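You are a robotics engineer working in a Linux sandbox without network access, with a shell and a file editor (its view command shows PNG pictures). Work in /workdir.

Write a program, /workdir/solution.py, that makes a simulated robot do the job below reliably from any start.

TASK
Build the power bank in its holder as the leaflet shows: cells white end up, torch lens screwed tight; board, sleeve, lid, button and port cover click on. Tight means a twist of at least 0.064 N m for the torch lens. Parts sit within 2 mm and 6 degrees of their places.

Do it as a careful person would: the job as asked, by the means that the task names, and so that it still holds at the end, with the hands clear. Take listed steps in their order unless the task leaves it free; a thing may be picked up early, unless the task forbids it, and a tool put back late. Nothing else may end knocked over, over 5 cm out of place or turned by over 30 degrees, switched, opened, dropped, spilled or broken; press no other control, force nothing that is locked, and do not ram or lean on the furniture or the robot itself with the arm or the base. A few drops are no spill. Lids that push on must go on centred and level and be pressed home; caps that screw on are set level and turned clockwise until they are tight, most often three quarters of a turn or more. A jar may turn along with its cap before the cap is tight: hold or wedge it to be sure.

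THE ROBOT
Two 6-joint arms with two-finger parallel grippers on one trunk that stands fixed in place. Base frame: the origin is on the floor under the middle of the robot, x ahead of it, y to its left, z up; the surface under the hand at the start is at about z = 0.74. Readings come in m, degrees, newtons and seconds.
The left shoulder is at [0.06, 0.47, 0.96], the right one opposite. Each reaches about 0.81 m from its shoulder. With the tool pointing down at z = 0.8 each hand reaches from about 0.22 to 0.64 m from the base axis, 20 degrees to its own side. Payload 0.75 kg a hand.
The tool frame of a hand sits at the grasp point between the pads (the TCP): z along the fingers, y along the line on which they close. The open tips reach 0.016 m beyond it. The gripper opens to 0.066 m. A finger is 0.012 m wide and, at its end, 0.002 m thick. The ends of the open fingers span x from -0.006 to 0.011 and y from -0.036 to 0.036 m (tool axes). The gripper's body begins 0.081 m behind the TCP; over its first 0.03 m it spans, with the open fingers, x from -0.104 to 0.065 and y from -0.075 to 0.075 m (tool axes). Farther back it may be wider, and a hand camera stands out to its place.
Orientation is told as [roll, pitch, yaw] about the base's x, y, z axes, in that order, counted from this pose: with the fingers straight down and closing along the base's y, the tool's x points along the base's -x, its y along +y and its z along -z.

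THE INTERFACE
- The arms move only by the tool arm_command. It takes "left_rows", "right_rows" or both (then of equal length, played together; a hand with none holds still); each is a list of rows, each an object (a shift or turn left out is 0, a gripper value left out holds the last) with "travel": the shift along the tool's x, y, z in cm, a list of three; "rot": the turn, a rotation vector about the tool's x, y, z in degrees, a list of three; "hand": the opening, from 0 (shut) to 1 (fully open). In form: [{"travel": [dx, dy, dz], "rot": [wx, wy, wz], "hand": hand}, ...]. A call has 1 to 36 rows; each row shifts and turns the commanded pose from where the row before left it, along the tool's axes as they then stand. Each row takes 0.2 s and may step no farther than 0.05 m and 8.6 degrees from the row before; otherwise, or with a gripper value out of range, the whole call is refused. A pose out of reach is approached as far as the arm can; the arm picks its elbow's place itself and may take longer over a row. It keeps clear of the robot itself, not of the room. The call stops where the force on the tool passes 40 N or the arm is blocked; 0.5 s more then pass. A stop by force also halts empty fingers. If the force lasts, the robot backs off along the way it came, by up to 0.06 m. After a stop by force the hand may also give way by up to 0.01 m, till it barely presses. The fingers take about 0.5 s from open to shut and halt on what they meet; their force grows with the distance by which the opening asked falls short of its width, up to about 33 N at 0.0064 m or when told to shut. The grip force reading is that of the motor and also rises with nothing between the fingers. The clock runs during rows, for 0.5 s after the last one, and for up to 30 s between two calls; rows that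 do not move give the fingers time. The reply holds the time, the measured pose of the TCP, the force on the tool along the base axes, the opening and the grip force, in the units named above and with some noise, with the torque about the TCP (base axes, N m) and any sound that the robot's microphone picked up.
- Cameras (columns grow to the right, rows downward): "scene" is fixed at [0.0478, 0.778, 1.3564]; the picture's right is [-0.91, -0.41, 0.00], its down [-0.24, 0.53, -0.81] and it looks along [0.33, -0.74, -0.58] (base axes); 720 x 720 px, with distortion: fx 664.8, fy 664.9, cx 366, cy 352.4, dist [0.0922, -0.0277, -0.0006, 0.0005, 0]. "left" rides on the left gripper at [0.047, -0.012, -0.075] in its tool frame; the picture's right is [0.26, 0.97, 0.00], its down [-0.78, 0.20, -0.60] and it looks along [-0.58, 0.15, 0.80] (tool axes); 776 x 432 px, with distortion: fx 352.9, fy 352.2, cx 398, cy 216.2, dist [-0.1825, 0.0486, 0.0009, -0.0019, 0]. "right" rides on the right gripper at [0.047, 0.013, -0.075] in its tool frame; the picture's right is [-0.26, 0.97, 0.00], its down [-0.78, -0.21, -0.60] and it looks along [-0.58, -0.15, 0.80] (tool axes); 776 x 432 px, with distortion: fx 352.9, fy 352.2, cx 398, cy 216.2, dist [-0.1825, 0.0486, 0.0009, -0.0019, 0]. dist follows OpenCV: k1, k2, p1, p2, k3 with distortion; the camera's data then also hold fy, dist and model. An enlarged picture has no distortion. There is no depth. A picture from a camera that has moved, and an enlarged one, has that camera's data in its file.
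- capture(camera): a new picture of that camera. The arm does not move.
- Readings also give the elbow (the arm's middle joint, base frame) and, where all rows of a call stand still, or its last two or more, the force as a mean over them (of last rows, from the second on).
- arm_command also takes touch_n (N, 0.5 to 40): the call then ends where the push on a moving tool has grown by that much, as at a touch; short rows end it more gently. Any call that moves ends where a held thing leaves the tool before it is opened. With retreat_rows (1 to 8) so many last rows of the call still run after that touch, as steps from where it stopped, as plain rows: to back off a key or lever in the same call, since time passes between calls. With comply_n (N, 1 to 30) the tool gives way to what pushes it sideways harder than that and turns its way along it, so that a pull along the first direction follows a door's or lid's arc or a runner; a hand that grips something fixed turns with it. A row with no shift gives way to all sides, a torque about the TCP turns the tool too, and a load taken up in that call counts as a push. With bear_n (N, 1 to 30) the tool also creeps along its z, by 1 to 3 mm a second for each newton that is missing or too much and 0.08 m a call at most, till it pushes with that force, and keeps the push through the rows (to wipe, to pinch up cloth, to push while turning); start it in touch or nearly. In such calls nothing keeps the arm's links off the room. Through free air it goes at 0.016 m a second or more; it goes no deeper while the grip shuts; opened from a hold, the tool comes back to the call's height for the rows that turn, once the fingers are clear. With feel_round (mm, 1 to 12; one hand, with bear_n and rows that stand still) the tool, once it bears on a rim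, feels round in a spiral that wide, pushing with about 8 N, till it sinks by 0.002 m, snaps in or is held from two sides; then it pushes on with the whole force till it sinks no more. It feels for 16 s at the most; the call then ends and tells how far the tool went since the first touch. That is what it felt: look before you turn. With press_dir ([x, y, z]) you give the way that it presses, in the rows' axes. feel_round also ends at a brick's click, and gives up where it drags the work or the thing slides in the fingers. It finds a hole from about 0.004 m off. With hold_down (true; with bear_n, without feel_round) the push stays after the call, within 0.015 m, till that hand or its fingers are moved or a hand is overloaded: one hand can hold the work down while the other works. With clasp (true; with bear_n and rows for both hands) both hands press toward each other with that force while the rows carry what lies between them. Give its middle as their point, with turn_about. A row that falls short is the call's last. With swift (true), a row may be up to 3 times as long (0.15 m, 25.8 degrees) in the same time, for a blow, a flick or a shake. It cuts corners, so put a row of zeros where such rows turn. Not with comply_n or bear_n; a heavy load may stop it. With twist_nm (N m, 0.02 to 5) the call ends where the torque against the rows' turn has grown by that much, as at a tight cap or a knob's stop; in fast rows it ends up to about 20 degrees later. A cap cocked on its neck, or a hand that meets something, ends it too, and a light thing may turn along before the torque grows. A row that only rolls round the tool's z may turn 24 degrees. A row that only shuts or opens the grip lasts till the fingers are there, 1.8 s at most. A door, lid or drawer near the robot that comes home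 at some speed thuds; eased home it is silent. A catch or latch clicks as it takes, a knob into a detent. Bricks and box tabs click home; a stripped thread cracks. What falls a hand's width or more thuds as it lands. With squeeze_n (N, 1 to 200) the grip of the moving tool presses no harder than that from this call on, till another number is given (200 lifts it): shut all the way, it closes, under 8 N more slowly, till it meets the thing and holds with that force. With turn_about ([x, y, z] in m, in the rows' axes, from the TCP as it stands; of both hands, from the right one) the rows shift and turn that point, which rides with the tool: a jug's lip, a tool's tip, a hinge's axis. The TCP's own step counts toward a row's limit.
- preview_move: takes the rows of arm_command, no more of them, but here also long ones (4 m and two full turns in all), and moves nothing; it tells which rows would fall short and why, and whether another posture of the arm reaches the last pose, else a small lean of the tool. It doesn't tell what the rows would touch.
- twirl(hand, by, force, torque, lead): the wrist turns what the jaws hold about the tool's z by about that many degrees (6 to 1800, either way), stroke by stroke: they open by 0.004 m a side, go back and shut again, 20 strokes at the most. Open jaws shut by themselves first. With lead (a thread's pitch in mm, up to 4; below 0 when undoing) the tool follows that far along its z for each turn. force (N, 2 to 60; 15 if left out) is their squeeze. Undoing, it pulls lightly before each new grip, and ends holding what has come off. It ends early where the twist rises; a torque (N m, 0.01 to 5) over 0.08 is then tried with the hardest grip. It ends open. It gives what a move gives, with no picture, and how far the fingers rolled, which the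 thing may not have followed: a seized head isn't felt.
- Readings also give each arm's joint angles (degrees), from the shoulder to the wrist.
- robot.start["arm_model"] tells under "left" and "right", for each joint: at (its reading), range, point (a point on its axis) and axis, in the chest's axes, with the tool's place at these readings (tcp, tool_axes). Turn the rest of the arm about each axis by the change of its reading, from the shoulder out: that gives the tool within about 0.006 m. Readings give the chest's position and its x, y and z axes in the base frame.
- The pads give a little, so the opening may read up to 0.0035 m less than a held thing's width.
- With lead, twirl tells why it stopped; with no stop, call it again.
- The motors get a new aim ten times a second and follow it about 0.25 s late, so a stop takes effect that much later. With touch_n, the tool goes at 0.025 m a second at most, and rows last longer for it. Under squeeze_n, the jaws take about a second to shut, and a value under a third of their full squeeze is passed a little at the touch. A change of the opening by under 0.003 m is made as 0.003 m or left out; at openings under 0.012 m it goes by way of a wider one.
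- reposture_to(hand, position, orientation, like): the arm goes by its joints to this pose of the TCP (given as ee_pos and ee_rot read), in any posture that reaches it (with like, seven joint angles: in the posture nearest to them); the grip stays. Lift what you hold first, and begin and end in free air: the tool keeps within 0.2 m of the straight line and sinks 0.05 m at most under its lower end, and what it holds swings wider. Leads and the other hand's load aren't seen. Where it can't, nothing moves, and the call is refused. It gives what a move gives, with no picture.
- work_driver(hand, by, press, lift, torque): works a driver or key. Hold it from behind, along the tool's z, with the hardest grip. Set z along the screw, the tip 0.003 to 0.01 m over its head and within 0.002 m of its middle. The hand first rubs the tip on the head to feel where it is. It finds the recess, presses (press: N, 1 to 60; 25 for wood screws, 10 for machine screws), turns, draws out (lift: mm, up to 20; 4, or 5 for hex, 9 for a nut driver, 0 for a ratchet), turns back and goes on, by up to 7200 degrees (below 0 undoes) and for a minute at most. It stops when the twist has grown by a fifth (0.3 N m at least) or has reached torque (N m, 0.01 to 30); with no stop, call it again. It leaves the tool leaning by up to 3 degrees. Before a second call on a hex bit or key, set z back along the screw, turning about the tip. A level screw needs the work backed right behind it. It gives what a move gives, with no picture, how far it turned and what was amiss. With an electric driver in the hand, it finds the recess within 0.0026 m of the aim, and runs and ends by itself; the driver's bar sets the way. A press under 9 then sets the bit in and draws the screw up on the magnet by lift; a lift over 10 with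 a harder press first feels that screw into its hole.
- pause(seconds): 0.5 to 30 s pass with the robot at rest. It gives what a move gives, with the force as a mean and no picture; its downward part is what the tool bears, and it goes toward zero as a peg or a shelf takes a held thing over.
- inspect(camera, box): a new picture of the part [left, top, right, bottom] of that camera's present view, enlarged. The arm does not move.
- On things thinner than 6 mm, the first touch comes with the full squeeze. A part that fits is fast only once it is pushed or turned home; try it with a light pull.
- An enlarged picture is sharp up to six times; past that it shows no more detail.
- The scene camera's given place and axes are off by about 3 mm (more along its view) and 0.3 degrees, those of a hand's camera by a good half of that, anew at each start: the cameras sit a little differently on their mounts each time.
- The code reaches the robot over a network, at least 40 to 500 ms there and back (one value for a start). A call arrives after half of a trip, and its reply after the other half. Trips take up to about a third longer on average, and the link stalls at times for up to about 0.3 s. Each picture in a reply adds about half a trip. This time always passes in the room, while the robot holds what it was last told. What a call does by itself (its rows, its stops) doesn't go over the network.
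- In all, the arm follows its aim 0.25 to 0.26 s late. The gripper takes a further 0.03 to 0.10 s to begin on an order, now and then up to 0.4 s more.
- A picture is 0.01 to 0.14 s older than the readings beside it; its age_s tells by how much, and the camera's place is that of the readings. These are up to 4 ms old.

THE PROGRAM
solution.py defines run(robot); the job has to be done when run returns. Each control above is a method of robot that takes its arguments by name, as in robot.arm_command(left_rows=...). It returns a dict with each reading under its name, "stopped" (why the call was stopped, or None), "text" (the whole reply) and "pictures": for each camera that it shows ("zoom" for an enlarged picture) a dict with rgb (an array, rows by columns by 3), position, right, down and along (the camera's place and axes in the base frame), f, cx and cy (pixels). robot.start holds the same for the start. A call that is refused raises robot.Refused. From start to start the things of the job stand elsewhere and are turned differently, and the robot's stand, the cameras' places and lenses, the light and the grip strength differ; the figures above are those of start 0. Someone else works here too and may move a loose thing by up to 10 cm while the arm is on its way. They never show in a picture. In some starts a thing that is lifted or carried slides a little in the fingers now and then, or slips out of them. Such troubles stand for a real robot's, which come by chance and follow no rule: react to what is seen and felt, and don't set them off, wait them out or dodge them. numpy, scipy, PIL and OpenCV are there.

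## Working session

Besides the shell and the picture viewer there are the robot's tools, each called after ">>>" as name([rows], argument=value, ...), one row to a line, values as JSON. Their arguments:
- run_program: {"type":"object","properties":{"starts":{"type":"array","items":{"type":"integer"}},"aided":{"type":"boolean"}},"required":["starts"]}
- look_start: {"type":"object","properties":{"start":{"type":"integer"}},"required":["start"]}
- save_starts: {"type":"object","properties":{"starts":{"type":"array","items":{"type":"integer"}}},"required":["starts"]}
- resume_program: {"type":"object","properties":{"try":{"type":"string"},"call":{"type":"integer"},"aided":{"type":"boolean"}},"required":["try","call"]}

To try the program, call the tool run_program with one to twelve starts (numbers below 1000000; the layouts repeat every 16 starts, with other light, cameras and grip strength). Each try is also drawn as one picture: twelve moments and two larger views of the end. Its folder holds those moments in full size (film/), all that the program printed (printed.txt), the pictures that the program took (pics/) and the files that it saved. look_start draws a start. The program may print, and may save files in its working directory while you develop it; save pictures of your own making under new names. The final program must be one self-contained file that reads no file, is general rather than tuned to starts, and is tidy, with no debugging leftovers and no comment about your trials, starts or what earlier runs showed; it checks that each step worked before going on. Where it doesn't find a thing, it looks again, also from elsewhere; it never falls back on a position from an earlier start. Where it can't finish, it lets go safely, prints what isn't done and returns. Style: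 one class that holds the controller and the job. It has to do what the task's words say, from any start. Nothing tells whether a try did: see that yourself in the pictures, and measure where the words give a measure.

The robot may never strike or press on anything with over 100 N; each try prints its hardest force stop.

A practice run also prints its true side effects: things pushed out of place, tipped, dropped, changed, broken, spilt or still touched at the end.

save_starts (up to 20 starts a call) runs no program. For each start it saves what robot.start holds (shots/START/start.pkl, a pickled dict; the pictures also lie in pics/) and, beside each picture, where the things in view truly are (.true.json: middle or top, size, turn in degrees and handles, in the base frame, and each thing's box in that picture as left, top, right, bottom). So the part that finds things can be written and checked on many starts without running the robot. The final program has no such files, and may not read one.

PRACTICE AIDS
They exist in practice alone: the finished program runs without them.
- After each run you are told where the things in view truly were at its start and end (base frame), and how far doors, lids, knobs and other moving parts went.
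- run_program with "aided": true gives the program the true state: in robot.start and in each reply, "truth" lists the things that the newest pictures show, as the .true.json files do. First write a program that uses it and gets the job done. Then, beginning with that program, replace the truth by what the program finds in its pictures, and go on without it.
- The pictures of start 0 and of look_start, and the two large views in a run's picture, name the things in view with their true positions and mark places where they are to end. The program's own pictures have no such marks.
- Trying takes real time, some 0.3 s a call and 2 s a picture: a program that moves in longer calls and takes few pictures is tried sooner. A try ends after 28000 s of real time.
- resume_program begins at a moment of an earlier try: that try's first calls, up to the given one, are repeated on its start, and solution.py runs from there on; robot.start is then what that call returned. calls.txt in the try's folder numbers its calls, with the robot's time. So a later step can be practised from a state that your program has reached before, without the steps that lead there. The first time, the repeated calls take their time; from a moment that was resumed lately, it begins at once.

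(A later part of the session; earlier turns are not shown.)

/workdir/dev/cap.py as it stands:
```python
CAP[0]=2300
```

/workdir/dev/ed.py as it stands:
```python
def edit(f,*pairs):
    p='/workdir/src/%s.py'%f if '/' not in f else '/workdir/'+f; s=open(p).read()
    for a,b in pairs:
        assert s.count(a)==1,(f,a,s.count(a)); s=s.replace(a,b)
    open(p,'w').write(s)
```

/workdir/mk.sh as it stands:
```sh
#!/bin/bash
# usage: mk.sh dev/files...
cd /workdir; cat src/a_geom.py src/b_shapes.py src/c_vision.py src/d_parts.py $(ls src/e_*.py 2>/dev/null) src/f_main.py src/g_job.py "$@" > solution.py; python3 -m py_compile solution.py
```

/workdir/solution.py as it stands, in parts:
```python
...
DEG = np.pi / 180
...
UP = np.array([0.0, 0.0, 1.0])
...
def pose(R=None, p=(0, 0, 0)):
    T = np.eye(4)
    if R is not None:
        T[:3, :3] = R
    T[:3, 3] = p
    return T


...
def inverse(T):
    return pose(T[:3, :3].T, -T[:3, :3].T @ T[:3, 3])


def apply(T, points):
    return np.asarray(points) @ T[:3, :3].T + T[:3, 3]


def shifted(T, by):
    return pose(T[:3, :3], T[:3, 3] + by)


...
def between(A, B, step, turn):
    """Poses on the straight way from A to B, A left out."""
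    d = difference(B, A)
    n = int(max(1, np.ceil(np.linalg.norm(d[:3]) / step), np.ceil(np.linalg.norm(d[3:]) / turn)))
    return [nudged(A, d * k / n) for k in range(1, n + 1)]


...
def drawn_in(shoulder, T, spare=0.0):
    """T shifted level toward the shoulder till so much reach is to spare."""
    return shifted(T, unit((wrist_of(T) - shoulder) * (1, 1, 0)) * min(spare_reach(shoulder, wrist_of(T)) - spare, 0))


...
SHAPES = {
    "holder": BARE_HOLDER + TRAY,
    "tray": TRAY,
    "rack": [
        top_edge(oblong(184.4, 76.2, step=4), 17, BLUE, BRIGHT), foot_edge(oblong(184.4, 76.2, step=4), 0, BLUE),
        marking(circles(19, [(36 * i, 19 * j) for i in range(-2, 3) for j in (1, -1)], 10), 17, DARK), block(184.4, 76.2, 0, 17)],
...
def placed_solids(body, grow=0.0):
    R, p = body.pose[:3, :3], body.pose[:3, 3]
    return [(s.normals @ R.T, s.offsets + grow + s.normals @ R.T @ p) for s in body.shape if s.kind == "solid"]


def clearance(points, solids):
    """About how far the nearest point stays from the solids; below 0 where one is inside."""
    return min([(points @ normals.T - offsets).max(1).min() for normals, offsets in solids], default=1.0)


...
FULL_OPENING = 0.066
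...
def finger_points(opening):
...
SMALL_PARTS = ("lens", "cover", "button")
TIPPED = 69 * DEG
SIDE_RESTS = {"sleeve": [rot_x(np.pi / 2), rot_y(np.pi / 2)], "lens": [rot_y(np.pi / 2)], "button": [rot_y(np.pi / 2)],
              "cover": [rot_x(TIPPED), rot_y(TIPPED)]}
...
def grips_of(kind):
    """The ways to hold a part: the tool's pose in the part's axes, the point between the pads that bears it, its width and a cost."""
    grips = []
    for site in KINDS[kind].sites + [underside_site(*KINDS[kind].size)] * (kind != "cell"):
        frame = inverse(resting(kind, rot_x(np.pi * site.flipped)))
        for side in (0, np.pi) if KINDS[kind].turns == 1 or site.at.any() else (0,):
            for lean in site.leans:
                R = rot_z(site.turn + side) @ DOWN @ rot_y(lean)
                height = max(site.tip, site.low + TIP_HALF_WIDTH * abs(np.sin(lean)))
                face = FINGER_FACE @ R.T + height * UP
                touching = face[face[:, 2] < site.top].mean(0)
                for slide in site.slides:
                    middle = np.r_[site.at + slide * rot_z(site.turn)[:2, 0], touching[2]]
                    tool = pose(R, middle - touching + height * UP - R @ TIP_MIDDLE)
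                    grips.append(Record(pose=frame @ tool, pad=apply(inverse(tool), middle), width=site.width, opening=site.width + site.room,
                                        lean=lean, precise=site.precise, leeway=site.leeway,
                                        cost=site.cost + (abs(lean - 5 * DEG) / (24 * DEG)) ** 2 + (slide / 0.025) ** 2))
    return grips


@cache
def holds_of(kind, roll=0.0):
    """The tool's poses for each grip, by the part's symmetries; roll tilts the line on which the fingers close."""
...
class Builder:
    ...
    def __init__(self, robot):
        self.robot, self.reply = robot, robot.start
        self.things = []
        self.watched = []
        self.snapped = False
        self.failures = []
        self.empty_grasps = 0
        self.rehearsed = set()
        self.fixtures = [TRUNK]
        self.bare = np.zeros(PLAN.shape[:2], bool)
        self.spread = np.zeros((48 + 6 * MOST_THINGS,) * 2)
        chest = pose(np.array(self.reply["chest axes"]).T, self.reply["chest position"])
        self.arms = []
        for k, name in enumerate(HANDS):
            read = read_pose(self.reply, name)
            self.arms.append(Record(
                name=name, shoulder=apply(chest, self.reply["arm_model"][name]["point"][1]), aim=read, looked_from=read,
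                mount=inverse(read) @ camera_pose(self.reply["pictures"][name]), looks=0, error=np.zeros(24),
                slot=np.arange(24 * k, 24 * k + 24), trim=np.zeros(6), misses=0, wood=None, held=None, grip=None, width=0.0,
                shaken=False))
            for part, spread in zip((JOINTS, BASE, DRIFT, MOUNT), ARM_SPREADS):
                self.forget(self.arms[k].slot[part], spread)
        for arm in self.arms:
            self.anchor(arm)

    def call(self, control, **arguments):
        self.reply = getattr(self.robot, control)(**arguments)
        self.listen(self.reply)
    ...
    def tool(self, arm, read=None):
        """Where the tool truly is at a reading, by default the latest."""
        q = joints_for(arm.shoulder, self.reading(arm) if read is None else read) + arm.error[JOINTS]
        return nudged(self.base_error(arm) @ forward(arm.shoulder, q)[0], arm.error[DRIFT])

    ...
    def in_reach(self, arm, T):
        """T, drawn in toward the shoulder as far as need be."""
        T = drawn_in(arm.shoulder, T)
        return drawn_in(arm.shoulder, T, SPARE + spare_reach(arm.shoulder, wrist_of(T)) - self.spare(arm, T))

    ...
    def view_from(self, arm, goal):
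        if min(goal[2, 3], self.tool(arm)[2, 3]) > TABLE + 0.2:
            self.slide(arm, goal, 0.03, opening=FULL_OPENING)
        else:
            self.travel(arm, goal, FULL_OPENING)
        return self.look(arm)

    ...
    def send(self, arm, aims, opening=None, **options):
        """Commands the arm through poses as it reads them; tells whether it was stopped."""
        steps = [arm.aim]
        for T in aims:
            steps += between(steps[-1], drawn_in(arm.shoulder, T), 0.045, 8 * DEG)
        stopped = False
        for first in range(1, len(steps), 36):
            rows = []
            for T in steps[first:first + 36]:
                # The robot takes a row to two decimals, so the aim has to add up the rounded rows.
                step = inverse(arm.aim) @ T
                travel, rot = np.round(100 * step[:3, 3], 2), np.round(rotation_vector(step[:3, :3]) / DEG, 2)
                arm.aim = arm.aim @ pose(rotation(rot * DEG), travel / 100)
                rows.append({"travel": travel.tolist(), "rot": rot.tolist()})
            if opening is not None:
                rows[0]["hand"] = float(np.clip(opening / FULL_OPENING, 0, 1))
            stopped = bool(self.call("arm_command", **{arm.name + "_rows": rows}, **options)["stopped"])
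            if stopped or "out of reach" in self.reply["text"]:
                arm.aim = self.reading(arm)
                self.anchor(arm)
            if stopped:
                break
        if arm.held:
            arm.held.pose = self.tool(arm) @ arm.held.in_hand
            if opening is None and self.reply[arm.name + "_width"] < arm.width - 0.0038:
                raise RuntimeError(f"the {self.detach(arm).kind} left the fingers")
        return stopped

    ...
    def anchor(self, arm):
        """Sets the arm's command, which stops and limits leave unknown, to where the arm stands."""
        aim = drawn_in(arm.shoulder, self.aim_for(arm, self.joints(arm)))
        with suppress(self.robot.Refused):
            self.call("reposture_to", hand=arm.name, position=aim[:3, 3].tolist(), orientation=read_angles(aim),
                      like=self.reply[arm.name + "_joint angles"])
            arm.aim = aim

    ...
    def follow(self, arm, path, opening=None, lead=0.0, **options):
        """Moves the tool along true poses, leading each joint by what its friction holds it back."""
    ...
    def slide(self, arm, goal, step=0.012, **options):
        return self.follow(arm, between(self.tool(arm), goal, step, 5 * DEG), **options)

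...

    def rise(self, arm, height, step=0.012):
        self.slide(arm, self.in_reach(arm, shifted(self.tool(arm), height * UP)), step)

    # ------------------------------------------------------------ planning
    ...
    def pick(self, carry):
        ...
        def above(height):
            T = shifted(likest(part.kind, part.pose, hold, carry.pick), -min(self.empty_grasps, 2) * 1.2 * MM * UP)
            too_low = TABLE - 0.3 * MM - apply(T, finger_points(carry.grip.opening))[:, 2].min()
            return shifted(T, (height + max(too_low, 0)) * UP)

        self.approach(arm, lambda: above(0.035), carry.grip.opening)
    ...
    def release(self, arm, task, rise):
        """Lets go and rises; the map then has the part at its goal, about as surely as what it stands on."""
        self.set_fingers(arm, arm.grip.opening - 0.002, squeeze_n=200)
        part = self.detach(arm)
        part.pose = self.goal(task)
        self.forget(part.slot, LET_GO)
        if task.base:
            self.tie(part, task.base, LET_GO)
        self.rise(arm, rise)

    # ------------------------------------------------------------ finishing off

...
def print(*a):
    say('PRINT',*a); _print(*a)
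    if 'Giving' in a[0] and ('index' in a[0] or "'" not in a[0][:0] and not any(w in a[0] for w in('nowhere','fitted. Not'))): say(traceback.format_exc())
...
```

```bash
cd /workdir; ls runs/034_start97; cat runs/034_start97/printed.txt | cut -c1-250 | tail -40; grep -n -i "steps farther" -B12 -A12 runs/034_start97/log.txt | cut -c1-250 | head -80; cat dev/harness.py
```

```text
calls.txt
ck_round142.pkl
ck_round158.pkl
ck_round277.pkl
ck_round80.pkl
film
film.png
log.txt
pics
printed.txt
solution.py
tape.pkl
views.pkl
55-152 288s look r  
56-155 295s look r  
57-158 304s look r  
58-158 304s NOT FOUND  cpu 4
59-158 304s ROUND lens [375.1 248.4 755.1] axis [ 0.2   0.98 -0.04]
60-164 327s look l  
61-167 333s look l  
62-170 340s look l  
63-173 347s look l  
64-177 358s look l board?:91/0.13/0 cover?:96/0.48/1 
65-177 358s NOT FOUND  cpu 5
66-   ! 179 ['left hand out of reach, approached as far as the arm can: row 5 (row 5: joint 5 at its end (1 is at the should']
67:   ! refused arm_command row 1 steps farther than a row can; nothing moved
68:TROUBLE OUTER lens row 1 steps farther than a row can; nothing moved
69-183 372s look l  
70-185 372s ZOOM button
71-185 372s PLAN forced button left 48.0 [350.6 -163.9 746.5] axis [-0.5   0.87  0.  ]
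72-189 386s look l button:44/0.95/2 
73-191 388s look l button:44/0.95/0 
74-193 390s look l button:45/0.96/0 
75-204 413s steer 11 [0.3 3.1 1.0 0.3 -0.2 0.0] [0.9 1.0 0.1 0.2 -0.1 -0.0]
76-205 415s attach button width 11.6 33.1
77-207 417s look l button:22/0.95/1 hand[0.2 -0.5 0.1 -0.1 0.0 0.0]
78-211 428s look l button:23/0.83/0 hand[0.2 -0.5 0.1 -0.1 0.0 0.0]
79-213 431s look l button:23/0.96/0 hand[0.2 -0.5 0.1 -0.1 0.0 0.0]
80-215 433s look l button:23/0.96/0 hand[0.2 -0.5 0.1 -0.1 0.0 0.0]

import pickle,time,os,json,traceback
np.set_printoptions(suppress=True,precision=2,linewidth=200)
U6=np.r_[[1000]*3,[1/DEG]*3]
LOG=[None]
def say(*a):
    if LOG[0] is None: LOG[0]=open('log.txt','w')
    LOG[0].write(' '.join(map(str,a))+'\n'); LOG[0].flush()
_print=print
def print(*a):
    say('PRINT',*a); _print(*a)
    if 'Giving' in a[0] and ('index' in a[0] or "'" not in a[0][:0] and not any(w in a[0] for w in('nowhere','fitted. Not'))): say(traceback.format_exc())
def fmt(v): return '['+' '.join('%.1f'%x for x in v)+']'
def fp(T):
    if tilt_of(T)>0.4: return fmt(T[:3,3]*1000)+' axis '+str(T[:3,2])
    return fmt(np.r_[T[:3,3]*1000,rotation_vector(T[:3,:3]@rot_z(-yaw_of(T)))[:2]/DEG,yaw_of(T)/DEG])
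CAP=[1e9]
class Proxy:
    def __init__(s,robot,n=0): s.r=robot; s.start=robot.start; s.n=n; s.Refused=robot.Refused; s.tape=open('tape.pkl','wb'); s.keep('start',{},robot.start)
    def keep(s,name,kw,r):
        r=dict(r); r['pictures']={k:{a:b for a,b in p.items() if a!='rgb'} for k,p in r.get('pictures',{}).items()}
        pickle.dump((s.n,name,kw,r),s.tape); s.tape.flush()
    def __getattr__(s,name):
        def call(**kw):
            try: r=getattr(s.r,name)(**kw)
            except s.Refused as e: say('   ! refused',name,e); raise
            s.n+=1; s.keep(name,kw,r)
            if r.get('t',0)>CAP[0]: raise TimeoutError('cap')
            extra=[l[:110] for l in r.get('text','').split('\n') if l and not l.startswith(('left_','right_','chest','t:','left joints','right joints','stops so far'))]
            if extra and name not in('capture','inspect'): say('   !',s.n,extra)
            return r
        return call
def cpu(): return time.process_time()
class Traced(Builder):
    def t(s): return '%d %.0fs'%(s.robot.n,s.reply['t'])
    def look(s,arm,*a,**k):
        v=super().look(arm,*a,**k)
        if s.things: say(s.t(),'look',arm.name[0],' '.join('%s%s:%d/%.2f/%.0f'%(t.kind,'' if t.seen.good else '?',t.seen.count,t.seen.share,t.seen.surprise) for t in s.things if t.seen and (t is arm.held or any(t is w for w in s.watched) or t.seen.count>25 and (not t.seen.good or t.seen.surprise>15))),'hand'+fmt(difference(inverse(arm.held.in_hand),arm.held.in_hand0)*U6) if arm.held else '')
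        s.snap(arm,v); return v
    def snap(s,arm,v):
        with open('views.pkl','ab') as f: pickle.dump((s.robot.n,arm.name,v.pose,s.reply[arm.name+'_width'],nudged(arm.mount,arm.error[MOUNT]),[(t.kind,t.pose,t.seen and t.seen.good,t is arm.held) for t in s.things]),f)
    def attach(s,arm,part,*a):
        super().attach(arm,part,*a); part.in_hand0=inverse(part.in_hand); say(s.t(),'attach',part.kind,'width %.1f'%(s.reply[arm.name+'_width']*1000),s.reply[arm.name+'_gripper_force'])
    def steer(s,arm,goal,slack,point=TIP_MIDDLE,*a,**k):
        s.watch=(goal,point); s.misses=[]
        try: r=super().steer(arm,goal,slack,point,*a,**k)
        finally: s.watch=None
        say(s.t(),'steer',len(s.misses),' '.join(s.misses[-2:])); return r
    def correct(s,arm,miss,point):
        if s.watch: s.misses.append(fmt(miss*U6))
        super().correct(arm,miss,point)
    watch=None; carry=None; pushing=None
    def send(s,arm,*a,**k):
        r=super().send(arm,*a,**k); s.trace(arm); return r
    def trace(s,arm):
        if s.pushing is not None: say('    p',s.robot.n,fmt((apply(s.tool(arm),s.pushing[0])-s.pushing[1])*1000),'F',fmt(s.reply[arm.name+'_ft_force']))
        elif s.watch is None and s.carry is not None and arm.held is s.carry.part:
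            D=inverse(s.canted(s.carry.task))@arm.held.pose
            if D[2,3]<s.carry.task.top+0.002 and np.hypot(*D[:2,3])<0.01: say('    f',s.robot.n,fp(D),'F',fmt(s.reply[arm.name+'_ft_force']))
    def push(s,arm,task,force,point,*a):
        s.pushing=(point,apply(s.tool(arm),point)); say('   push',force)
        try: super().push(arm,task,force,point,*a)
        finally: s.pushing=None
    def plan(s,part,task):
        c0=cpu(); c=s.carry=super().plan(part,task)
        if not c: say(s.t(),'PLAN',part.kind,fp(part.pose),'NONE cpu %.1f'%(cpu()-c0)); s.checkpoint('none%d'%s.robot.n); return c
        say(s.t(),'PLAN',c.part.kind,fp(c.part.pose),c.arm.name,'direct%s'%('/%.0f'%(c.task.cant/DEG) if c.task.cant else '') if c.task.base else 'relay '+fp(c.task.offset),'cost %.1f lean %.0f at'%(c.cost,c.grip.lean/DEG),fmt(apply(c.grip.pose,c.grip.pad)*1000),'cpu %.1f'%(cpu()-c0)); return c
    def early_fetch(s):
        c=super().early_fetch()
        if c: say(s.t(),'EARLY PLAN',c.part.kind,fp(c.part.pose),c.arm.name,fp(c.task.offset),'cost %.1f lean %.0f'%(c.cost,c.grip.lean/DEG))
        return c
    def place(s,carry):
        s.carry=carry; part=carry.part; super().place(carry); say(s.t(),'REL',part.kind,fp(inverse(s.goal(carry.task))@part.pose),s.snapped*'snapped')
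    def secure(s,part,task):
        n=s.robot.n; r=super().secure(part,task)
        if s.robot.n>n or r and task.force: say(s.t(),'SEC',part.kind,r,fp(inverse(s.goal(task))@part.pose))
        return r
    def drag(s,part,spot,by):
        say(s.t(),'DRAG',part.kind,fp(part.pose),fmt(spot*1000),fmt(by*1000)); super().drag(part,spot,by); say(s.t(),'  now',fp(part.pose))
    def stroke(s,arm,task):
        r=super().stroke(arm,task); say(s.t(),'stroke %.0f'%(r[0]/DEG),r[1],s.reply[arm.name+'_torque']); return r
    def survey(s,*a,**k):
        r=super().survey(*a,**k); say(s.t(),'SURVEY',' '.join('%s%s'%(t.kind,(t.pose[:2,3]*1000).round().astype(int)) for t in s.things),'MISSING',[k for k in SIGNS if s.missing(k)]); return r
    def search_round(s,kind,near,*a):
        s.checkpoint('round%d'%s.robot.n); say(s.t(),'ROUND',kind,fp(near)); c0=cpu(); r=super().search_round(kind,near,*a); say(s.t(),'FOUND' if r else 'NOT FOUND',fp(s.things[-1].pose) if r else '','cpu %.0f'%(cpu()-c0)); return r
    def discover_fallen(s,views,near):
        r=super().discover_fallen(views,near)
        if r:
            c=s.things[-1]; say('  ends',[[None if (w:=whiteness(v,"cell",e,s.solids([c]))) is None else round(float(w),2) for v in views] for e in (c.pose,c.pose@UPENDED)])
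        return r
    def install(s,kind,*a):
        s.checkpoint(kind); return super().install(kind,*a)
    def absent_cells(s):
        r=super().absent_cells(); say(s.t(),'AUDIT absent',len(r)); return r
    def checkpoint(s,name):
        d={k:v for k,v in s.__dict__.items() if k not in('robot','reply')}
        pickle.dump((s.robot.n,d,{k:v for k,v in s.reply.items() if k!='pictures'}),open('ck_%s.pkl'%name,'wb'))
    def report(s):
        for a in s.arms: say(a.name,'err',fmt(a.error[JOINTS]/DEG),fmt(a.error[BASE]*U6),fmt(a.error[DRIFT]*U6),fmt(a.error[MOUNT]*U6))
def run(robot):
    s=Traced(Proxy(robot))
    try: s.build()
    except Exception: say(traceback.format_exc()); _print('FAILED at',s.t())
    s.checkpoint('end'); s.report(); say(s.t(),'END cpu %.0f'%cpu())
```

```bash
cd /workdir; cat dev/drop2.py; sed -n 1,75p runs/034_start96/log.txt | cut -c1-230
```

```text
class Exp(Traced):
    inject=None
    def call(s,control,**kw):
        if s.inject and control=='arm_command':
            k=[x for x in kw if x.endswith('_rows')][0]; rows=kw[k]; i=min(s.inject[0],len(rows)-1); rows[i]['hand']=s.inject[1]; s.inject=None
        return super().call(control,**kw)
    def zoom(s,kind):
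        c=middle_of(kind,s.all_of(kind)[0].pose); arm=min(s.arms,key=lambda a:np.linalg.norm(a.shoulder-c)); s.make_room(arm)
        s.view_from(arm,s.in_reach(arm,s.vantage(arm,c+(-0.01,0,0.15),c,12*DEG)))
        p=project(s.picture(arm),c); r=40
        s.robot.inspect(camera=arm.name,box=[int(max(p[0]-r,0)),int(max(p[1]-r,0)),int(min(p[0]+r,775)),int(min(p[1]+r,431))]); say(s.t(),'ZOOM',kind)
    def natural(s,kind,rng):
        part=s.all_of(kind)[0]; s.watched=[part]
        spots=[T for T in s.free_spots(part) if np.linalg.norm((T-part.pose)[:2,3])>0.12 and T[0,3]>s.all_of('holder')[0].pose[0,3]-0.1]
        carry=s.relay(part,[s.stances(a,part) for a in s.arms],spots)
        if not carry: say('NO NATURAL',kind); return False
        s.pick(carry); arm=carry.arm; goal=s.in_reach(arm,shifted(carry.place,0.1*UP)); path=s.route(arm,goal)
        s.inject=(int(len(path)*rng.uniform(0.4,0.7)),min(1,(carry.grip.opening+0.004)/FULL_OPENING))
        s.follow(arm,path); s.detach(arm); s.remove(part); say(s.t(),'DROPPED',kind); s.search(kind,[s.settled(part)]); return True
    def forced(s,kind,tilts,tips):
        part=s.all_of(kind)[0]; s.watched=[part]
        carry=s.relay(part,[s.stances(a,part) for a in s.arms],[T for t in tilts for T in s.turned_spots(part,t)])
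        if not carry: say('NO FORCED',kind); return False
        say(s.t(),'PLAN forced',kind,carry.arm.name,carry.grip.lean/DEG,fp(carry.task.offset))
        if tips: carry.task=changed(RECIPES['tip'],base=None,offset=carry.task.offset,tips=True)
        s.pick(carry)
        try: s.place(carry)
        except RuntimeError as e: say('TROUBLE forced',e); s.free_hands(); s.remove(part); s.search(kind,[s.settled(part)])
        say(s.t(),'NOW',kind,fp(s.all_of(kind)[0].pose)); return True
    def recover(s,kind):
        task=changed(RECIPES[kind],kind=kind,over=None,top=0.01,base=s.all_of('holder')[0],offset=pose(None,(0,0,0.012 if kind=='sleeve' else 0.1))); s.failures=[]
        for k in range(7):
            part=s.all_of(kind)[0]; s.watched=[part]; carry=None
            if not fallen(part): say(s.t(),'RECOVERED',kind,k,fp(part.pose)); return
            try:
                carry=s.plan(part,task)
                if not carry or carry.task.base: say('NO RECOVERY',kind); return
                part=carry.part; s.watched=[part]; s.pick(carry); s.place(carry)
            except (RuntimeError,s.robot.Refused) as e:
                say(s.t(),'TROUBLE',e); s.failures+=[carry] if carry else []; s.free_hands(); s.remove(part); s.search(part.kind,[s.settled(part)])
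        say('GAVE UP',kind)
    def build(s):
        s.take_stock(); seed=int(abs(s.robot.start['left_ee_pos'][0])*1e4); rng=np.random.default_rng(seed)
        for kind in ['sleeve','cover','lens','button']:
            try:
                L,W,H=np.array(KINDS[kind].size)*MM
                if kind=='sleeve': s.natural(kind,rng)
                elif kind=='button':
                    s.zoom(kind); s.forced(kind,[resting(kind,rot_y(np.pi/2))],False) and s.forced(kind,[resting(kind,rot_x(np.pi))],False); s.zoom(kind)
                elif kind=='lens': s.forced(kind,[resting(kind,rot_y(np.pi/2))],False) and s.forced(kind,[resting(kind,rot_x(np.pi))],False)
                else: s.forced(kind,[pose(rot_y(TIPPED),(L/2,0,0.012))@pose(None,(-L/2,0,0))@resting(kind,rot_x(np.pi))],True)
                s.recover(kind)
            except (RuntimeError,LookupError,s.robot.Refused) as e: say('TROUBLE OUTER',kind,e); s.free_hands()
def run(robot):
    s=Exp(Proxy(robot))
    try: s.build()
    except Exception: say(traceback.format_exc()); _print('FAILED at',s.t())
    say(s.t(),'END cpu %.0f'%cpu())
CAP[0]=1500
50 60s SURVEY deep[349 187] blue[339 -62] red[427 -60] holder[477  96] shallow[ 321 -339] rack[518 339] sleeve[ 535 -290] lid[ 421 -222] board[514 -58] cell[356 295] cell[347 420] cell[378 125] cell[549 147] cell[536 412] cell[537
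53 97s look r sleeve:356/0.80/7 
55 99s look r sleeve:373/0.79/6 
56 102s steer 1 [0.1 -0.5 0.3 0.1 -0.0 0.0]
57 104s attach sleeve width 50.5 32.8
59 105s look r sleeve:348/0.99/8 hand[-0.4 0.4 -0.1 -1.1 -0.1 -0.1]
   ! 60 ['heard: thud']
60 110s DROPPED sleeve
60 110s ROUND sleeve [535.6 -159.5 741.3 1.4 0.1 0.2]
63 116s look r lid?:64/0.41/1 
66 122s look r  
69 129s look r lid?:66/0.24/1 
71 132s look r  
74 137s look r  
74 137s FOUND [482.3 -248.3 766.3] axis [ 0.42 -0.91 -0.01] cpu 8
74 137s PLAN sleeve [482.3 -248.3 766.3] axis [ 0.42 -0.91 -0.01] right relay [336.2 40.0 740.0 0.0 0.0 0.0] cost 16.0 lean 32 at [56.2 -10.0 73.4] cpu 1.1
78 158s look r holder?:36/0.36/0 lid?:88/0.23/0 sleeve:222/0.87/18 
80 160s look r lid?:161/0.30/1 sleeve:313/0.74/9 
82 162s look r blue?:84/0.55/0 lid?:269/0.32/1 sleeve:261/0.72/4 
94 187s steer 12 [-9.0 -0.1 -21.7 -1.8 3.1 -0.1] [-8.8 0.2 -21.7 -2.0 2.9 0.2]
94 187s TROUBLE the fingers don't get round the sleeve
95 188s ROUND sleeve [482.4 -248.6 765.6] axis [ 0.42 -0.91 -0.01]
98 195s look r lid?:272/0.29/3 
101 203s look r lid?:135/0.51/10 
104 212s look r lid?:198/0.31/7 
107 217s look r lid?:161/0.30/3 
110 224s look r lid?:206/0.20/2 
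110 224s FOUND [482.6 -248.3 765.2] axis [ 0.42 -0.91 -0.  ] cpu 1
110 224s PLAN sleeve [482.6 -248.3 765.2] axis [ 0.42 -0.91 -0.  ] right relay [335.8 80.0 740.0 0.0 0.0 135.0] cost 17.3 lean -40 at [56.2 -10.0 73.1] cpu 3.1
113 235s look r lid?:153/0.26/1 sleeve:220/0.93/1 
115 237s look r lid?:100/0.36/3 sleeve:148/0.94/2 
117 239s look r lid?:95/0.40/3 sleeve:129/0.98/9 
129 263s steer 12 [-8.5 0.1 -20.9 -1.7 2.8 -0.2] [-10.3 -0.2 -20.9 -1.5 3.1 0.2]
129 263s TROUBLE the fingers don't get round the sleeve
130 265s ROUND sleeve [482.7 -248.5 765.1] axis [ 0.42 -0.91 -0.  ]
133 271s look r lid?:273/0.33/1 
136 280s look r holder?:26/0.42/0 lid?:135/0.46/9 
139 288s look r lid?:188/0.32/6 
142 293s look r lid?:153/0.27/2 
145 300s look r lid?:204/0.18/4 
145 300s FOUND [482.8 -247.9 765.2] axis [ 0.42 -0.91 -0.  ] cpu 1
145 300s PLAN sleeve [482.8 -247.9 765.2] axis [ 0.42 -0.91 -0.  ] right relay [335.7 40.0 740.0 0.0 0.0 0.0] cost 17.4 lean 32 at [56.2 -0.0 73.4] cpu 3.1
149 316s look r holder?:36/0.42/1 lid?:102/0.30/4 sleeve:226/0.83/7 
151 318s look r lid?:214/0.24/1 sleeve:246/0.73/12 
153 321s look r blue?:74/0.39/0 lid?:275/0.38/23 sleeve:264/0.70/8 
   ! 155 ['stopped in row 6 (right hand): the force on the tool passed its limit at 40 N (the readings are from after the']
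   ! 157 ['stopped in row 6 (right hand): the force on the tool passed its limit at 40 N (the readings are from after the']
   ! 159 ['stopped in row 6 (right hand): the force on the tool passed its limit at 40 N (the readings are from after the']
   ! 161 ['stopped in row 6 (right hand): the force on the tool passed its limit at 40 N (the readings are from after the']
169 350s steer 12 [-13.0 0.3 -36.0 -2.4 4.7 -0.0] [-12.9 0.1 -35.6 -2.4 4.5 0.3]
169 350s TROUBLE the fingers don't get round the sleeve
170 351s ROUND sleeve [482.7 -247.9 765.3] axis [ 0.42 -0.91 -0.  ]
173 358s look r lid?:271/0.31/5 
176 366s look r lid?:135/0.49/13 
179 375s look r lid?:192/0.32/3 
182 380s look r lid?:155/0.28/3 
185 387s look r lid?:204/0.19/3 
185 387s FOUND [483.9 -247.6 765.2] axis [ 0.43 -0.9  -0.  ] cpu 1
185 387s PLAN sleeve [483.9 -247.6 765.2] axis [ 0.43 -0.9  -0.  ] right relay [355.5 60.0 740.0 0.0 0.0 165.0] cost 17.4 lean 48 at [56.2 0.0 72.7] cpu 3.1
189 402s look r lid?:173/0.36/3 sleeve:295/0.92/3 
191 404s look r deep?:228/0.54/0 lid?:69/0.46/5 sleeve:234/0.79/2 
   ! 192 ['stopped in row 4 (right hand): the force on the tool passed its limit at 40 N (the readings are from after the']
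194 407s look r lid?:64/0.53/4 sleeve:213/0.80/12 
   ! 195 ['stopped in row 6 (right hand): the force on the tool passed its limit at 40 N (the readings are from after the']
   ! 197 ['stopped in row 4 (right hand): the force on the tool passed its limit at 42 N (the readings are from after the']
   ! 199 ['stopped in row 6 (right hand): the force on the tool passed its limit at 41 N (the readings are from after the']
   ! 201 ['stopped in row 6 (right hand): the force on the tool passed its limit at 40 N (the readings are from after the']
   ! 203 ['stopped in row 5 (right hand): the force on the tool passed its limit at 40 N (the readings are from after the']
   ! 205 ['stopped in row 6 (right hand): the force on the tool passed its limit at 41 N (the readings are from after the']
   ! 207 ['stopped in row 6 (right hand): the force on the tool passed its limit at 40 N (the readings are from after the']
   ! 209 ['stopped in row 6 (right hand): the force on the tool passed its limit at 41 N (the readings are from after the']
   ! 211 ['stopped in row 6 (right hand): the force on the tool passed its limit at 40 N (the readings are from after the']
   ! 213 ['stopped in row 6 (right hand): the force on the tool passed its limit at 40 N (the readings are from after the']
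   ! 215 ['stopped in row 6 (right hand): the force on the tool passed its limit at 40 N (the readings are from after the']
   ! 217 ['stopped in row 6 (right hand): the force on the tool passed its limit at 40 N (the readings are from after the']
```

```bash
cd /workdir; cat src/b_shapes.py | sed -n 60,182p; grep -n "def finger_points" -B14 -A16 src/c_vision.py
```

```text
    return Record(kind="edge", point=raised(loop[0], z) * MM, out=down, face=side, other=down, tints=(tint, None))


def turned_in(loop):
    return loop[0], -loop[1]


def flanks(diameter, low, high, tint, places=((0, 0),), step=2.0):
    """The outline of upright cylinders, which depends on the view."""
    heights = np.linspace(low, high, max(2, int(round((high - low) / step - 0.1))))
    return Record(kind="flank", axis=np.array([(x, y, z) for x, y in places for z in heights]) * MM,
                  radius=diameter / 2 * MM, tints=(tint, None))


def corners(length, width, corner=0.0):
    return [(sx * (length / 2 - corner), sy * (width / 2 - corner)) for sx, sy in ((1, 1), (-1, 1), (-1, -1), (1, -1))]


def prism(normals, offsets, low, high, at):
    normals = np.vstack([raised(normals, 0), UP, -UP])
    return Record(kind="solid", normals=normals, offsets=(np.r_[offsets, high, -low] + normals[:, :2] @ at) * MM)


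def block(length, width, low, high, corner=0.0, at=(0, 0)):
    angle = np.arange(8) * np.pi / 4
    normals = np.c_[np.cos(angle), np.sin(angle)]
    return prism(normals, np.abs(normals) @ (length / 2 - corner, width / 2 - corner) + corner, low, high, at)


def walls(length, width, low, high, thick, corner=0.0):
    return ([block(length - corner, thick, low, high, at=(0, side * (width - thick) / 2)) for side in (1, -1)]
            + [block(thick, width - corner, low, high, at=(side * (length - thick) / 2, 0)) for side in (1, -1)])


def drum(diameter, low, high, at=(0, 0)):
    angle = np.arange(16) * np.pi / 8
    return prism(np.c_[np.cos(angle), np.sin(angle)], np.full(16, 0.49 * diameter), low, high, at)


def flanged_rim(rim, high, flange, low, tint):
    """The outline of a rim on a slightly wider flange: whichever of the two sticks out."""
    upper, lower = top_edge(rim, high, tint), top_edge(flange, low, tint)
    slope = np.arctan2(flange[0][0, 0] - rim[0][0, 0], high - low)
    upper.other, lower.face = (edge.out * np.cos(slope) + UP * np.sin(slope) for edge in (upper, lower))
    return [upper, lower]


def underside(edge):
    """An edge that is told as if it were on top, mirrored downward."""
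    return changed(edge, **{name: getattr(edge, name) * (1, 1, -1) for name in ("point", "out", "face", "other")})


def ribs(length, width, heights, thick):
    """Dark level stripes on both long sides."""
    x, side, z, way = np.reshape(np.meshgrid(np.linspace(-length / 2, length / 2, 12), (1, -1), heights, (1, -1)), (4, -1))
    out = np.outer(way, UP)
    return Record(kind="edge", point=np.c_[x, side * width / 2, z + way * thick / 2] * MM, out=out, face=np.outer(side, (0, 1, 0)),
                  other=out, tints=(DARK, DARK))


HOLES = [(21.0 * i, 21.0 * j) for j in (0.5, -0.5) for i in range(-2, 3)]
SCREWS = corners(144, 74)
POSTS = [(34, 0), (-34, 0)]
BOSS = [(-38, 0)]
PORTS = [(28, 0), (42, 0)]
BARE_HOLDER = [top_edge(circles(5.7, SCREWS, 12), 6.85, BLUE), foot_edge(circles(5.7, SCREWS, 12), 6.2, BLUE),
               block(91, 68, 0, 8), block(132, 40, 0, 8)]
TRAY = [*flanged_rim(oblong(110.9, 47.8, 2), 17.45, oblong(114.4, 51.4, 3), 12, DARK),
        hole_edge(oblong(108, 45, 1), 17.45, None, DARK), *walls(110.9, 47.8, 5, 17.45, 1.5)]
SHAPES = {
    "holder": BARE_HOLDER + TRAY,
    "tray": TRAY,
    "rack": [
        top_edge(oblong(184.4, 76.2, step=4), 17, BLUE, BRIGHT), foot_edge(oblong(184.4, 76.2, step=4), 0, BLUE),
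        marking(circles(19, [(36 * i, 19 * j) for i in range(-2, 3) for j in (1, -1)], 10), 17, DARK), block(184.4, 76.2, 0, 17)],
    "blue": [
        top_edge(oblong(106.1, 43.1), 1.3, BLUE), foot_edge(oblong(106.1, 43.1), 0, BLUE),
        marking(circles(11.9, HOLES, gap=0.55), 1.85, METAL), block(106.1, 43.1, 0, 1.3)],
    "deep": [
        top_edge(oblong(107, 44), 24, RED, BRIGHT), foot_edge(oblong(107, 44), 0, RED), marking(circles(18.9, HOLES), 24, DARK),
        flanks(0.1, 2, 22, RED, corners(107, 44)), block(107, 44, 0, 24)],
    "cell": [
        flanks(17.8, 3, 62, GREEN), foot_edge(circles(17.8), 0.5, GREEN), marking(circles(14.5), 64.6, METAL),
        top_edge(circles(17.7), 64.3, GREEN), drum(17.8, 0, 64.6)],
    "shallow": [
        marking(circles(12.8, HOLES), 9.3, DARK), foot_edge(oblong(106.8, 43.9), 0, BLUE), top_edge(oblong(105.8, 43.4, 2), 11.3, BLUE),
        block(106.8, 43.9, 0, 9.3), *walls(105.8, 43.4, 0, 11.3, 2.2)],
    "red": [
        top_edge(oblong(99.9, 37.9), 1.6, RED), foot_edge(oblong(99.9, 37.9), 0, RED), marking(circles(5, HOLES, 10), 1.75, UNRED),
        top_edge(oblong(23.3, 11.4), 9.8, BLACK), foot_edge(oblong(23.3, 11.4), 1.6, BLACK), top_edge(circles(5.7, POSTS, 12), 9.8, UNRED),
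        block(99.9, 37.9, 0, 1.6), block(23.3, 11.4, 0, 9.8), *[drum(5.7, 0, 9.8, at) for at in POSTS]],
    "board": [
        top_edge(oblong(96, 38, 2), 5.7, GREEN), foot_edge(oblong(96, 38, 2), 4.1, GREEN),
        top_edge(circles(13.8, BOSS), 10, RED), marking(circles(5.1, BOSS, 14), 10.9, YELLOW),
        top_edge(oblong(17.3, 11.6, at=(7, 0)), 11.3, RED), foot_edge(oblong(17.3, 11.6, at=(7, 0)), 5.7, RED),
        *[top_edge(oblong(5.6, 13, at=at), 14, RED) for at in PORTS], *[block(5.6, 13, 5, 14, at=at) for at in PORTS],
        block(96, 38, 4.1, 5.7, 2), block(17.3, 11.6, 5, 11.3, at=(7, 0)), drum(13.8, 5, 10, BOSS[0]), block(6, 6, 5, 10, at=(-12, 0))],
    "sleeve": [
        top_edge(oblong(114.4, 51.4, 3), 81.8, BLUE, PALE), marking(oblong(111, 48, 2), 81.8, UNPALE),
        foot_edge(oblong(114.4, 51.4, 3), 0, BLUE), foot_edge(turned_in(oblong(111, 48, 2)), 0, NAVY),
        flanks(6, 3, 79, BLUE, corners(114.4, 51.4, 3)), *walls(114.4, 51.4, 0, 81.8, 1.6, 3)],
    "lid": [
        top_edge(oblong(114.3, 51.4, 3), 16, DARK, BRIGHT), foot_edge(oblong(114.3, 51.4, 3), 3.1, DARK),
        top_edge(circles(18, BOSS, 24), 22, BRIGHT), marking(circles(5.9, BOSS, 16), 22.1, YELLOW),
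        top_edge(circles(13.6, [(-12, 0)]), 16, DARK), top_edge(oblong(24.7, 16.7, at=(35, 0)), 16, DARK),
        block(114.3, 51.4, 3.1, 16, 3), drum(18, 0, 22, BOSS[0])],
    "lens": [marking(circles(20.3, count=32), 12, EITHER), top_edge(circles(27.1, count=40), 12, PALE, PALE), drum(27.1, 0, 12)],
    "cover": [
        top_edge(oblong(28.05, 20.2, 1, step=1), 8.3, PALE), foot_edge(oblong(28.05, 20.2, 1, step=1), 5.2, PALE),
        block(28.05, 20.2, 5.2, 8.3, 1)],
    "button": [
        top_edge(circles(12.8, count=32), 8.5, RED), foot_edge(circles(12.8, count=32), 0, RED), flanks(12.8, 1, 8, RED, step=1),
        drum(12.8, 0, 9)],
}
OVERTURNED = {
    "sleeve": [
        top_edge(oblong(114.4, 51.4, 3), 81.8, BLUE, DARK), underside(top_edge(oblong(114.4, 51.4, 3), 0, BLUE, DARK)),
        flanks(6, 3, 79, BLUE, corners(114.4, 51.4, 3)), ribs(80, 51.4, (12, 16, 20), 1.4), block(114.4, 51.4, 0, 81.8, 3)],
    "lens": SHAPES["lens"] + [underside(top_edge(circles(27.1, count=40), 0, PALE, PALE)), underside(marking(circles(19.5, count=32), 0, DARK))],
    "cover": [
        top_edge(oblong(28.05, 20.2, 1, step=1), 8.3, BLUE), foot_edge(oblong(28.05, 20.2, 1, step=1), 5.2, BLUE),
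        underside(top_edge(oblong(23.9, 15.9, step=1), 0, PALE, BRIGHT)), block(28.05, 20.2, 5.2, 8.3, 1), block(23.9, 15.9, 0, 5.2)],
}
253-                 ((1, 0, 0.30), (0.008, 0, TIP)), ((-1, 0, 0.30), (-0.003, 0, TIP))],
254-                [((0, 0, 1), (0, 0, -0.038)), ((0, 0, -1), (0, 0, -0.081)), ((0, -1, 0), (0, 0.009, 0)),
255-                 ((0, 1, 0), (0, 0.026, 0)), ((1, 0, 0), (0.032, 0, 0)), ((1, 0, 0.9), (0.024, 0, -0.038)),
256-                 ((-1, 0, 0), (-0.030, 0, 0))]):
257-            normals = unit([n for n, _ in planes]) * (1, sign, 1)
258-            points = (np.array([p for _, p in planes]) + (0, opening / 2, 0)) * (1, sign, 1)
259-            solids.append((normals, (normals * points).sum(1) + grow))
260-    return solids
261-
262-
263-def finger_screens(opening, mount):
264-    return [(n @ mount[:3, :3], d - n @ mount[:3, 3]) for n, d in finger_solids(opening)]
265-
266-
267:def finger_points(opening):
268-    points = []
269-    for back in (0, 0.004, 0.009, 0.015, 0.023, 0.032, 0.043, 0.055, 0.07, 0.085):
270-        half, thick = min(TIP_HALF_WIDTH + 0.29 * back + 0.008 * (back > 0.06), 0.031), min(0.002 + 0.42 * back, 0.026)
271-        points += [(TIP_MIDDLE[0] + x * half, side * (opening / 2 + y), TIP - back)
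272-                   for x in (-1, 0, 1) for y in (0, thick) for side in (1, -1)]
273-    return np.array(points)
274-
275-
276-def grid_points(xs, ys, zs):
277-    return np.stack(np.meshgrid(xs, ys, zs), -1).reshape(-1, 3) * MM
278-
279-
280-BODY_CORNERS = np.array([(0.068, 0, -0.07, 1), (-0.104, 0, -0.102, 1)])
281-BODY_POINTS = np.vstack([
282-    grid_points((-25, 0, 25), np.linspace(-76, 76, 11), (-81, -112)),
283-    grid_points((36, 52, 68), (-30, -15, 0, 15, 30), (-70, -88, -106)),
```

```bash
cd /workdir; ls runs/034_start100/pics | wc -l; grep -n "ROUND sleeve\|DROPPED\|FOUND" runs/034_start100/log.txt runs/034_start101/log.txt | cut -c1-160 | head -30; cat dev/show.py | head -40
```

```text
334
runs/034_start100/log.txt:7:61 107s DROPPED sleeve
runs/034_start100/log.txt:8:61 107s ROUND sleeve [449.2 101.2 740.7 0.2 0.4 60.5]
runs/034_start100/log.txt:14:78 150s NOT FOUND  cpu 10
runs/034_start100/log.txt:38:125 210s ROUND sleeve [522.3 -197.4 745.2 -0.7 -6.9 85.5]
runs/034_start100/log.txt:44:137 256s NOT FOUND  cpu 7
runs/034_start100/log.txt:68:185 321s ROUND sleeve [521.8 -197.0 745.3 0.5 -6.3 86.5]
runs/034_start100/log.txt:74:197 366s NOT FOUND  cpu 7
runs/034_start100/log.txt:100:242 461s NOT FOUND  cpu 5
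runs/034_start100/log.txt:130:305 560s NOT FOUND  cpu 4
runs/034_start100/log.txt:135:317 593s NOT FOUND  cpu 2
runs/034_start100/log.txt:142:334 629s NOT FOUND  cpu 4
runs/034_start101/log.txt:8:61 105s DROPPED sleeve
runs/034_start101/log.txt:9:61 105s ROUND sleeve [453.8 -317.6 740.9 0.1 -0.4 -0.0]
runs/034_start101/log.txt:15:75 131s NOT FOUND  cpu 9
runs/034_start101/log.txt:62:172 278s ROUND sleeve [557.6 -333.9 781.2] axis [-0.13 -0.99  0.01]
runs/034_start101/log.txt:68:185 327s NOT FOUND  cpu 6
import sys; sys.path.insert(0,'/workdir/dev')
from core import *
import argparse
ap=argparse.ArgumentParser(); ap.add_argument('run'); ap.add_argument('n',nargs='*',type=int); ap.add_argument('-s',type=float,default=1); ap.add_argument('-c',type=int,nargs=4); ap.add_argument('-k',type=int,default=2); ap.add_argument('-p',action='store_true'); ap.add_argument('-o',default='a')
a=ap.parse_args(); V=views_of(a.run)
if not a.n: print(list(V)); sys.exit()
ims=[]
for n in a.n:
    n=min(V,key=lambda m:abs(m-n)); v,th=open_view(V[n]); ims.append(overlay(v,[] if a.p else th,a.s,a.c,'%d %s'%(n,v.name)))
save(mont(ims,min(a.k,len(ims))),'/workdir/dev/v/%s.png'%a.o)
```

```bash
cd /workdir; cp -r src old/src_2320; cat > /tmp/e.py <<'EOF'
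import sys; sys.path.insert(0,'/workdir/dev'); from ed import edit
edit('f_main',
('''        steps = [arm.aim]
        for T in aims:
            steps += between(steps[-1], drawn_in(arm.shoulder, T), 0.045, 8 * DEG)
        stopped = False
        for first in range(1, len(steps), 36):
            rows = []
            for T in steps[first:first + 36]:
                # The robot takes a row to two decimals, so the aim has to add up the rounded rows.
                step = inverse(arm.aim) @ T
''','''        aims, stopped = [drawn_in(arm.shoulder, T) for T in aims], False
        while aims and not stopped:
            rows = []
            while aims and len(rows) < 36:
                way = between(arm.aim, aims[0], 0.045, 8 * DEG)
                aims = aims[len(way) == 1:]
                # The robot takes a row to two decimals, so the aim has to add up the rounded rows.
                step = inverse(arm.aim) @ way[0]
'''),
('''                self.anchor(arm)
            if stopped:
                break
''','''                self.anchor(arm)
'''),
('''            self.slide(arm, goal, 0.03, opening=FULL_OPENING)
''','''            self.follow(arm, self.way(arm, self.tool(arm), goal), FULL_OPENING)
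'''),
('''    def rise(self, arm, height, step=0.012):
        self.slide(arm, self.in_reach(arm, shifted(self.tool(arm), height * UP)), step)
''','''    def rise(self, arm, height, step=0.012, way=UP):
        self.slide(arm, self.in_reach(arm, shifted(self.tool(arm), height * way)), step)
'''))
edit('g_job',
('''            return shifted(T, (height + max(too_low, 0)) * UP)
''','''            return shifted(T, height * way_out(carry.grip, T) + max(too_low, 0) * UP)
'''),
('''        self.rise(arm, rise)

    # ---''','''        self.rise(arm, rise, way=way_out(arm.grip, self.tool(arm)))

    # ---'''))
edit('d_parts',
('''    return grips


@cache
def holds_of''','''    body = placed_solids(Record(shape=SHAPES[kind], pose=np.eye(4)))
    return [grip for grip in grips if grip.width > THIN_WALL or clearance(apply(grip.pose, finger_points(grip.opening)), body) > 0.002]


def way_out(grip, tool):
    """The way in which the open fingers leave a part: up, or along themselves where one of them is inside it."""
    return UP if grip.width > THIN_WALL else -tool[:3, 2]


@cache
def holds_of'''),
('''TIPPED = 69 * DEG
''','''THIN_WALL = 0.005
TIPPED = 69 * DEG
'''))
EOF
python3 /tmp/e.py; ./mk.sh; python3 - <<'EOF'
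import sys; sys.path.insert(0,'/workdir')
import solution as S, numpy as np
body=S.placed_solids(S.Record(shape=S.SHAPES['sleeve'],pose=np.eye(4)))
for g in S.grips_of('sleeve'):
    if g.width<0.005 and g.pose[2,3]>0.04 and g.pose[0,1]>0: print(round(g.lean/S.DEG),(S.apply(g.pose,g.pad)*1000).round(1),round(S.clearance(S.apply(g.pose,S.finger_points(g.opening)),body)*1000,1))
EOF
```

```text
-48 [ 56.2 -10.   72.7] 3.4
-40 [56.2 -0.  73.1] 2.6
-40 [ 56.2 -10.   73.1] 4.8
-32 [56.2  0.  73.4] 3.7
-32 [ 56.2 -10.   73.4] 6.8
-24 [56.2 -0.  73.7] 5.3
-24 [ 56.2 -10.   73.7] 6.8
-16 [56.2 -0.  73.8] 6.8
-16 [ 56.2 -10.   73.8] 6.8
-8 [56.2  0.  74. ] 6.8
-8 [ 56.2 -10.   74. ] 5.9
-8 [56.2 10.  74. ] 2.8
0 [56.2 -0.  74. ] 6.8
0 [ 56.2 -10.   74. ] 4.2
0 [56.2 10.  74. ] 4.2
8 [56.2  0.  74. ] 6.8
8 [ 56.2 -10.   74. ] 2.8
8 [56.2 10.  74. ] 5.9
16 [56.2  0.  73.8] 6.8
16 [56.2 10.  73.8] 6.8
24 [56.2  0.  73.7] 5.3
24 [56.2 10.  73.7] 6.8
32 [56.2 -0.  73.4] 3.7
32 [56.2 10.  73.4] 6.8
40 [56.2  0.  73.1] 2.6
40 [56.2 10.  73.1] 4.8
48 [56.2 10.  72.7] 3.4
```

```bash
cd /workdir; cat > /tmp/e.py <<'EOF'
import sys; sys.path.insert(0,'/workdir/dev'); from ed import edit
edit('d_parts',('body) > 0.002]','body) > 0.0045]'),('(0, -10, 10), (56.2, 0)','(0, -7, 7, -13, 13), (56.2, 0)'))
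EOF
python3 /tmp/e.py; ./mk.sh dev/harness.py dev/cap.py; cat dev/p6.py | head -40; time K="sleeve" python3 dev/p6.py 0 3 7 2>&1 | cut -c1-200 | tail -40
```

```text
# plans for parts that lie the wrong way
import sys; sys.path.insert(0,'/workdir/dev')
from p1 import *
rng=np.random.default_rng(1)
for s in map(int,sys.argv[1:]):
  for kind,base,at in [x for x in STEPS if x[0] in os.environ.get("K","blue deep shallow red board sleeve lid lens cover button")]:
    for name,R in [('flip',rot_x(np.pi))]+[('sidex',rot_x(np.pi/2))]*(kind in('sleeve','lens','button'))+[('edgex',rot_x(TIPPED)),('edgey',rot_y(TIPPED))]*(kind=='cover'):
        b=world(s); out=[]; c0=time.process_time(); part=b.all_of(kind)[0]
        for t in list(b.things):
            if t.kind=='cell': b.remove(t)
        H=b.all_of('holder')[0]
        task=changed(RECIPES[kind],kind=kind,base=H,offset=pose(None,(0,0,{'blue':.009,'deep':.01,'shallow':.067,'red':.076,'board':.082,'sleeve':.012,'lid':.088}.get(kind,.1))))
        P=b.free_places(part,120,90,np.arange(0,360,15)); part.pose=P[rng.integers(len(P))]@resting(kind,R); txt=fmt(part.pose[:2,3]*1000)
        for hop in range(6):
            c=b.plan(part,task)
            if not c: txt+=' NONE'; break
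            txt+=' %s%.0f/%.0f'%(c.arm.name[0].upper(),np.arccos(-c.grip.pose[2,2])/DEG,c.cost)+('*' if not c.grip.precise else '')+(c.part.kind[:3] if c.part is not part else '')+'>%.0f'%(tilt_of(b.goal(c.task))/DEG)
            c.part.pose=b.goal(c.task)
            if c.task.tips: c.part.pose=flat_pose(*c.part.pose[:2,3],TABLE,yaw_of(c.part.pose))
            if c.task.base: break
        print(s,kind,name,txt,'cpu %.0f'%(time.process_time()-c0),flush=True)
0 sleeve flip [448.0 -280.0] R134/13*>90 L40/3>0 cpu 3
0 sleeve sidex [408.4 -209.4] NONE cpu 7
3 sleeve flip [482.0 300.0] L134/14*>90 L24/2>0 cpu 3
3 sleeve sidex [461.0 300.0] NONE cpu 6
7 sleeve flip [464.0 200.0] L180/13*>180 L134/17*>90 L48/6>0 cpu 6
7 sleeve sidex [519.5 219.5] NONE cpu 7
real	0m33.778s
user	0m33.093s
sys	0m0.717s
```

```bash
cd /workdir; time python3 dev/dry.py 0 2>&1 | tail -5 | cut -c1-200
```

```text
PRINT The power bank is built.
left err [0.0 0.0 0.0 0.0 0.0 0.0] [0.0 0.0 0.0 0.0 0.0 0.0] [0.0 0.0 0.0 0.0 0.0 0.0] [0.0 0.0 0.0 0.0 0.0 0.0]
right err [0.0 0.0 0.0 0.0 0.0 0.0] [0.0 0.0 0.0 0.0 0.0 0.0] [0.0 0.0 0.0 0.0 0.0 0.0] [0.0 0.0 0.0 0.0 0.0 0.0]
625 840s END cpu 25

real	0m23.718s
user	0m25.137s
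sys	0m0.120s
```

```bash
cd /workdir; cat > /tmp/e.py <<'EOF'
import sys; sys.path.insert(0,'/workdir/dev'); from ed import edit
edit('d_parts',('body) > 0.0045]','body) > 0.0033]'),('(0, -7, 7, -13, 13), (56.2, 0)','(0, -10, 10), (56.2, 0)'))
EOF
python3 /tmp/e.py; ./mk.sh dev/harness.py dev/cap.py; time K="sleeve" python3 dev/p6.py 0 3 7 5 2>&1 | cut -c1-200 | tail -40; cat dev/cap.py
```

```text
0 sleeve flip [448.0 -280.0] R134/13*>90 L40/3>0 cpu 3
0 sleeve sidex [408.4 -209.4] R48/18*>0 L0/0>0 cpu 3
3 sleeve flip [482.0 300.0] L134/14*>90 L24/2>0 cpu 3
3 sleeve sidex [461.0 300.0] NONE cpu 6
7 sleeve flip [464.0 200.0] L180/13*>180 L134/17*>90 L48/6>0 cpu 7
7 sleeve sidex [519.5 219.5] NONE cpu 7
5 sleeve flip [528.0 -260.0] R134/12*>90 L24/2>0 cpu 3
5 sleeve sidex [587.6 -310.6] R48/19*>0 L8/0>0 cpu 3
CAP[0]=2300
real	0m37.670s
user	0m36.818s
sys	0m0.743s
```

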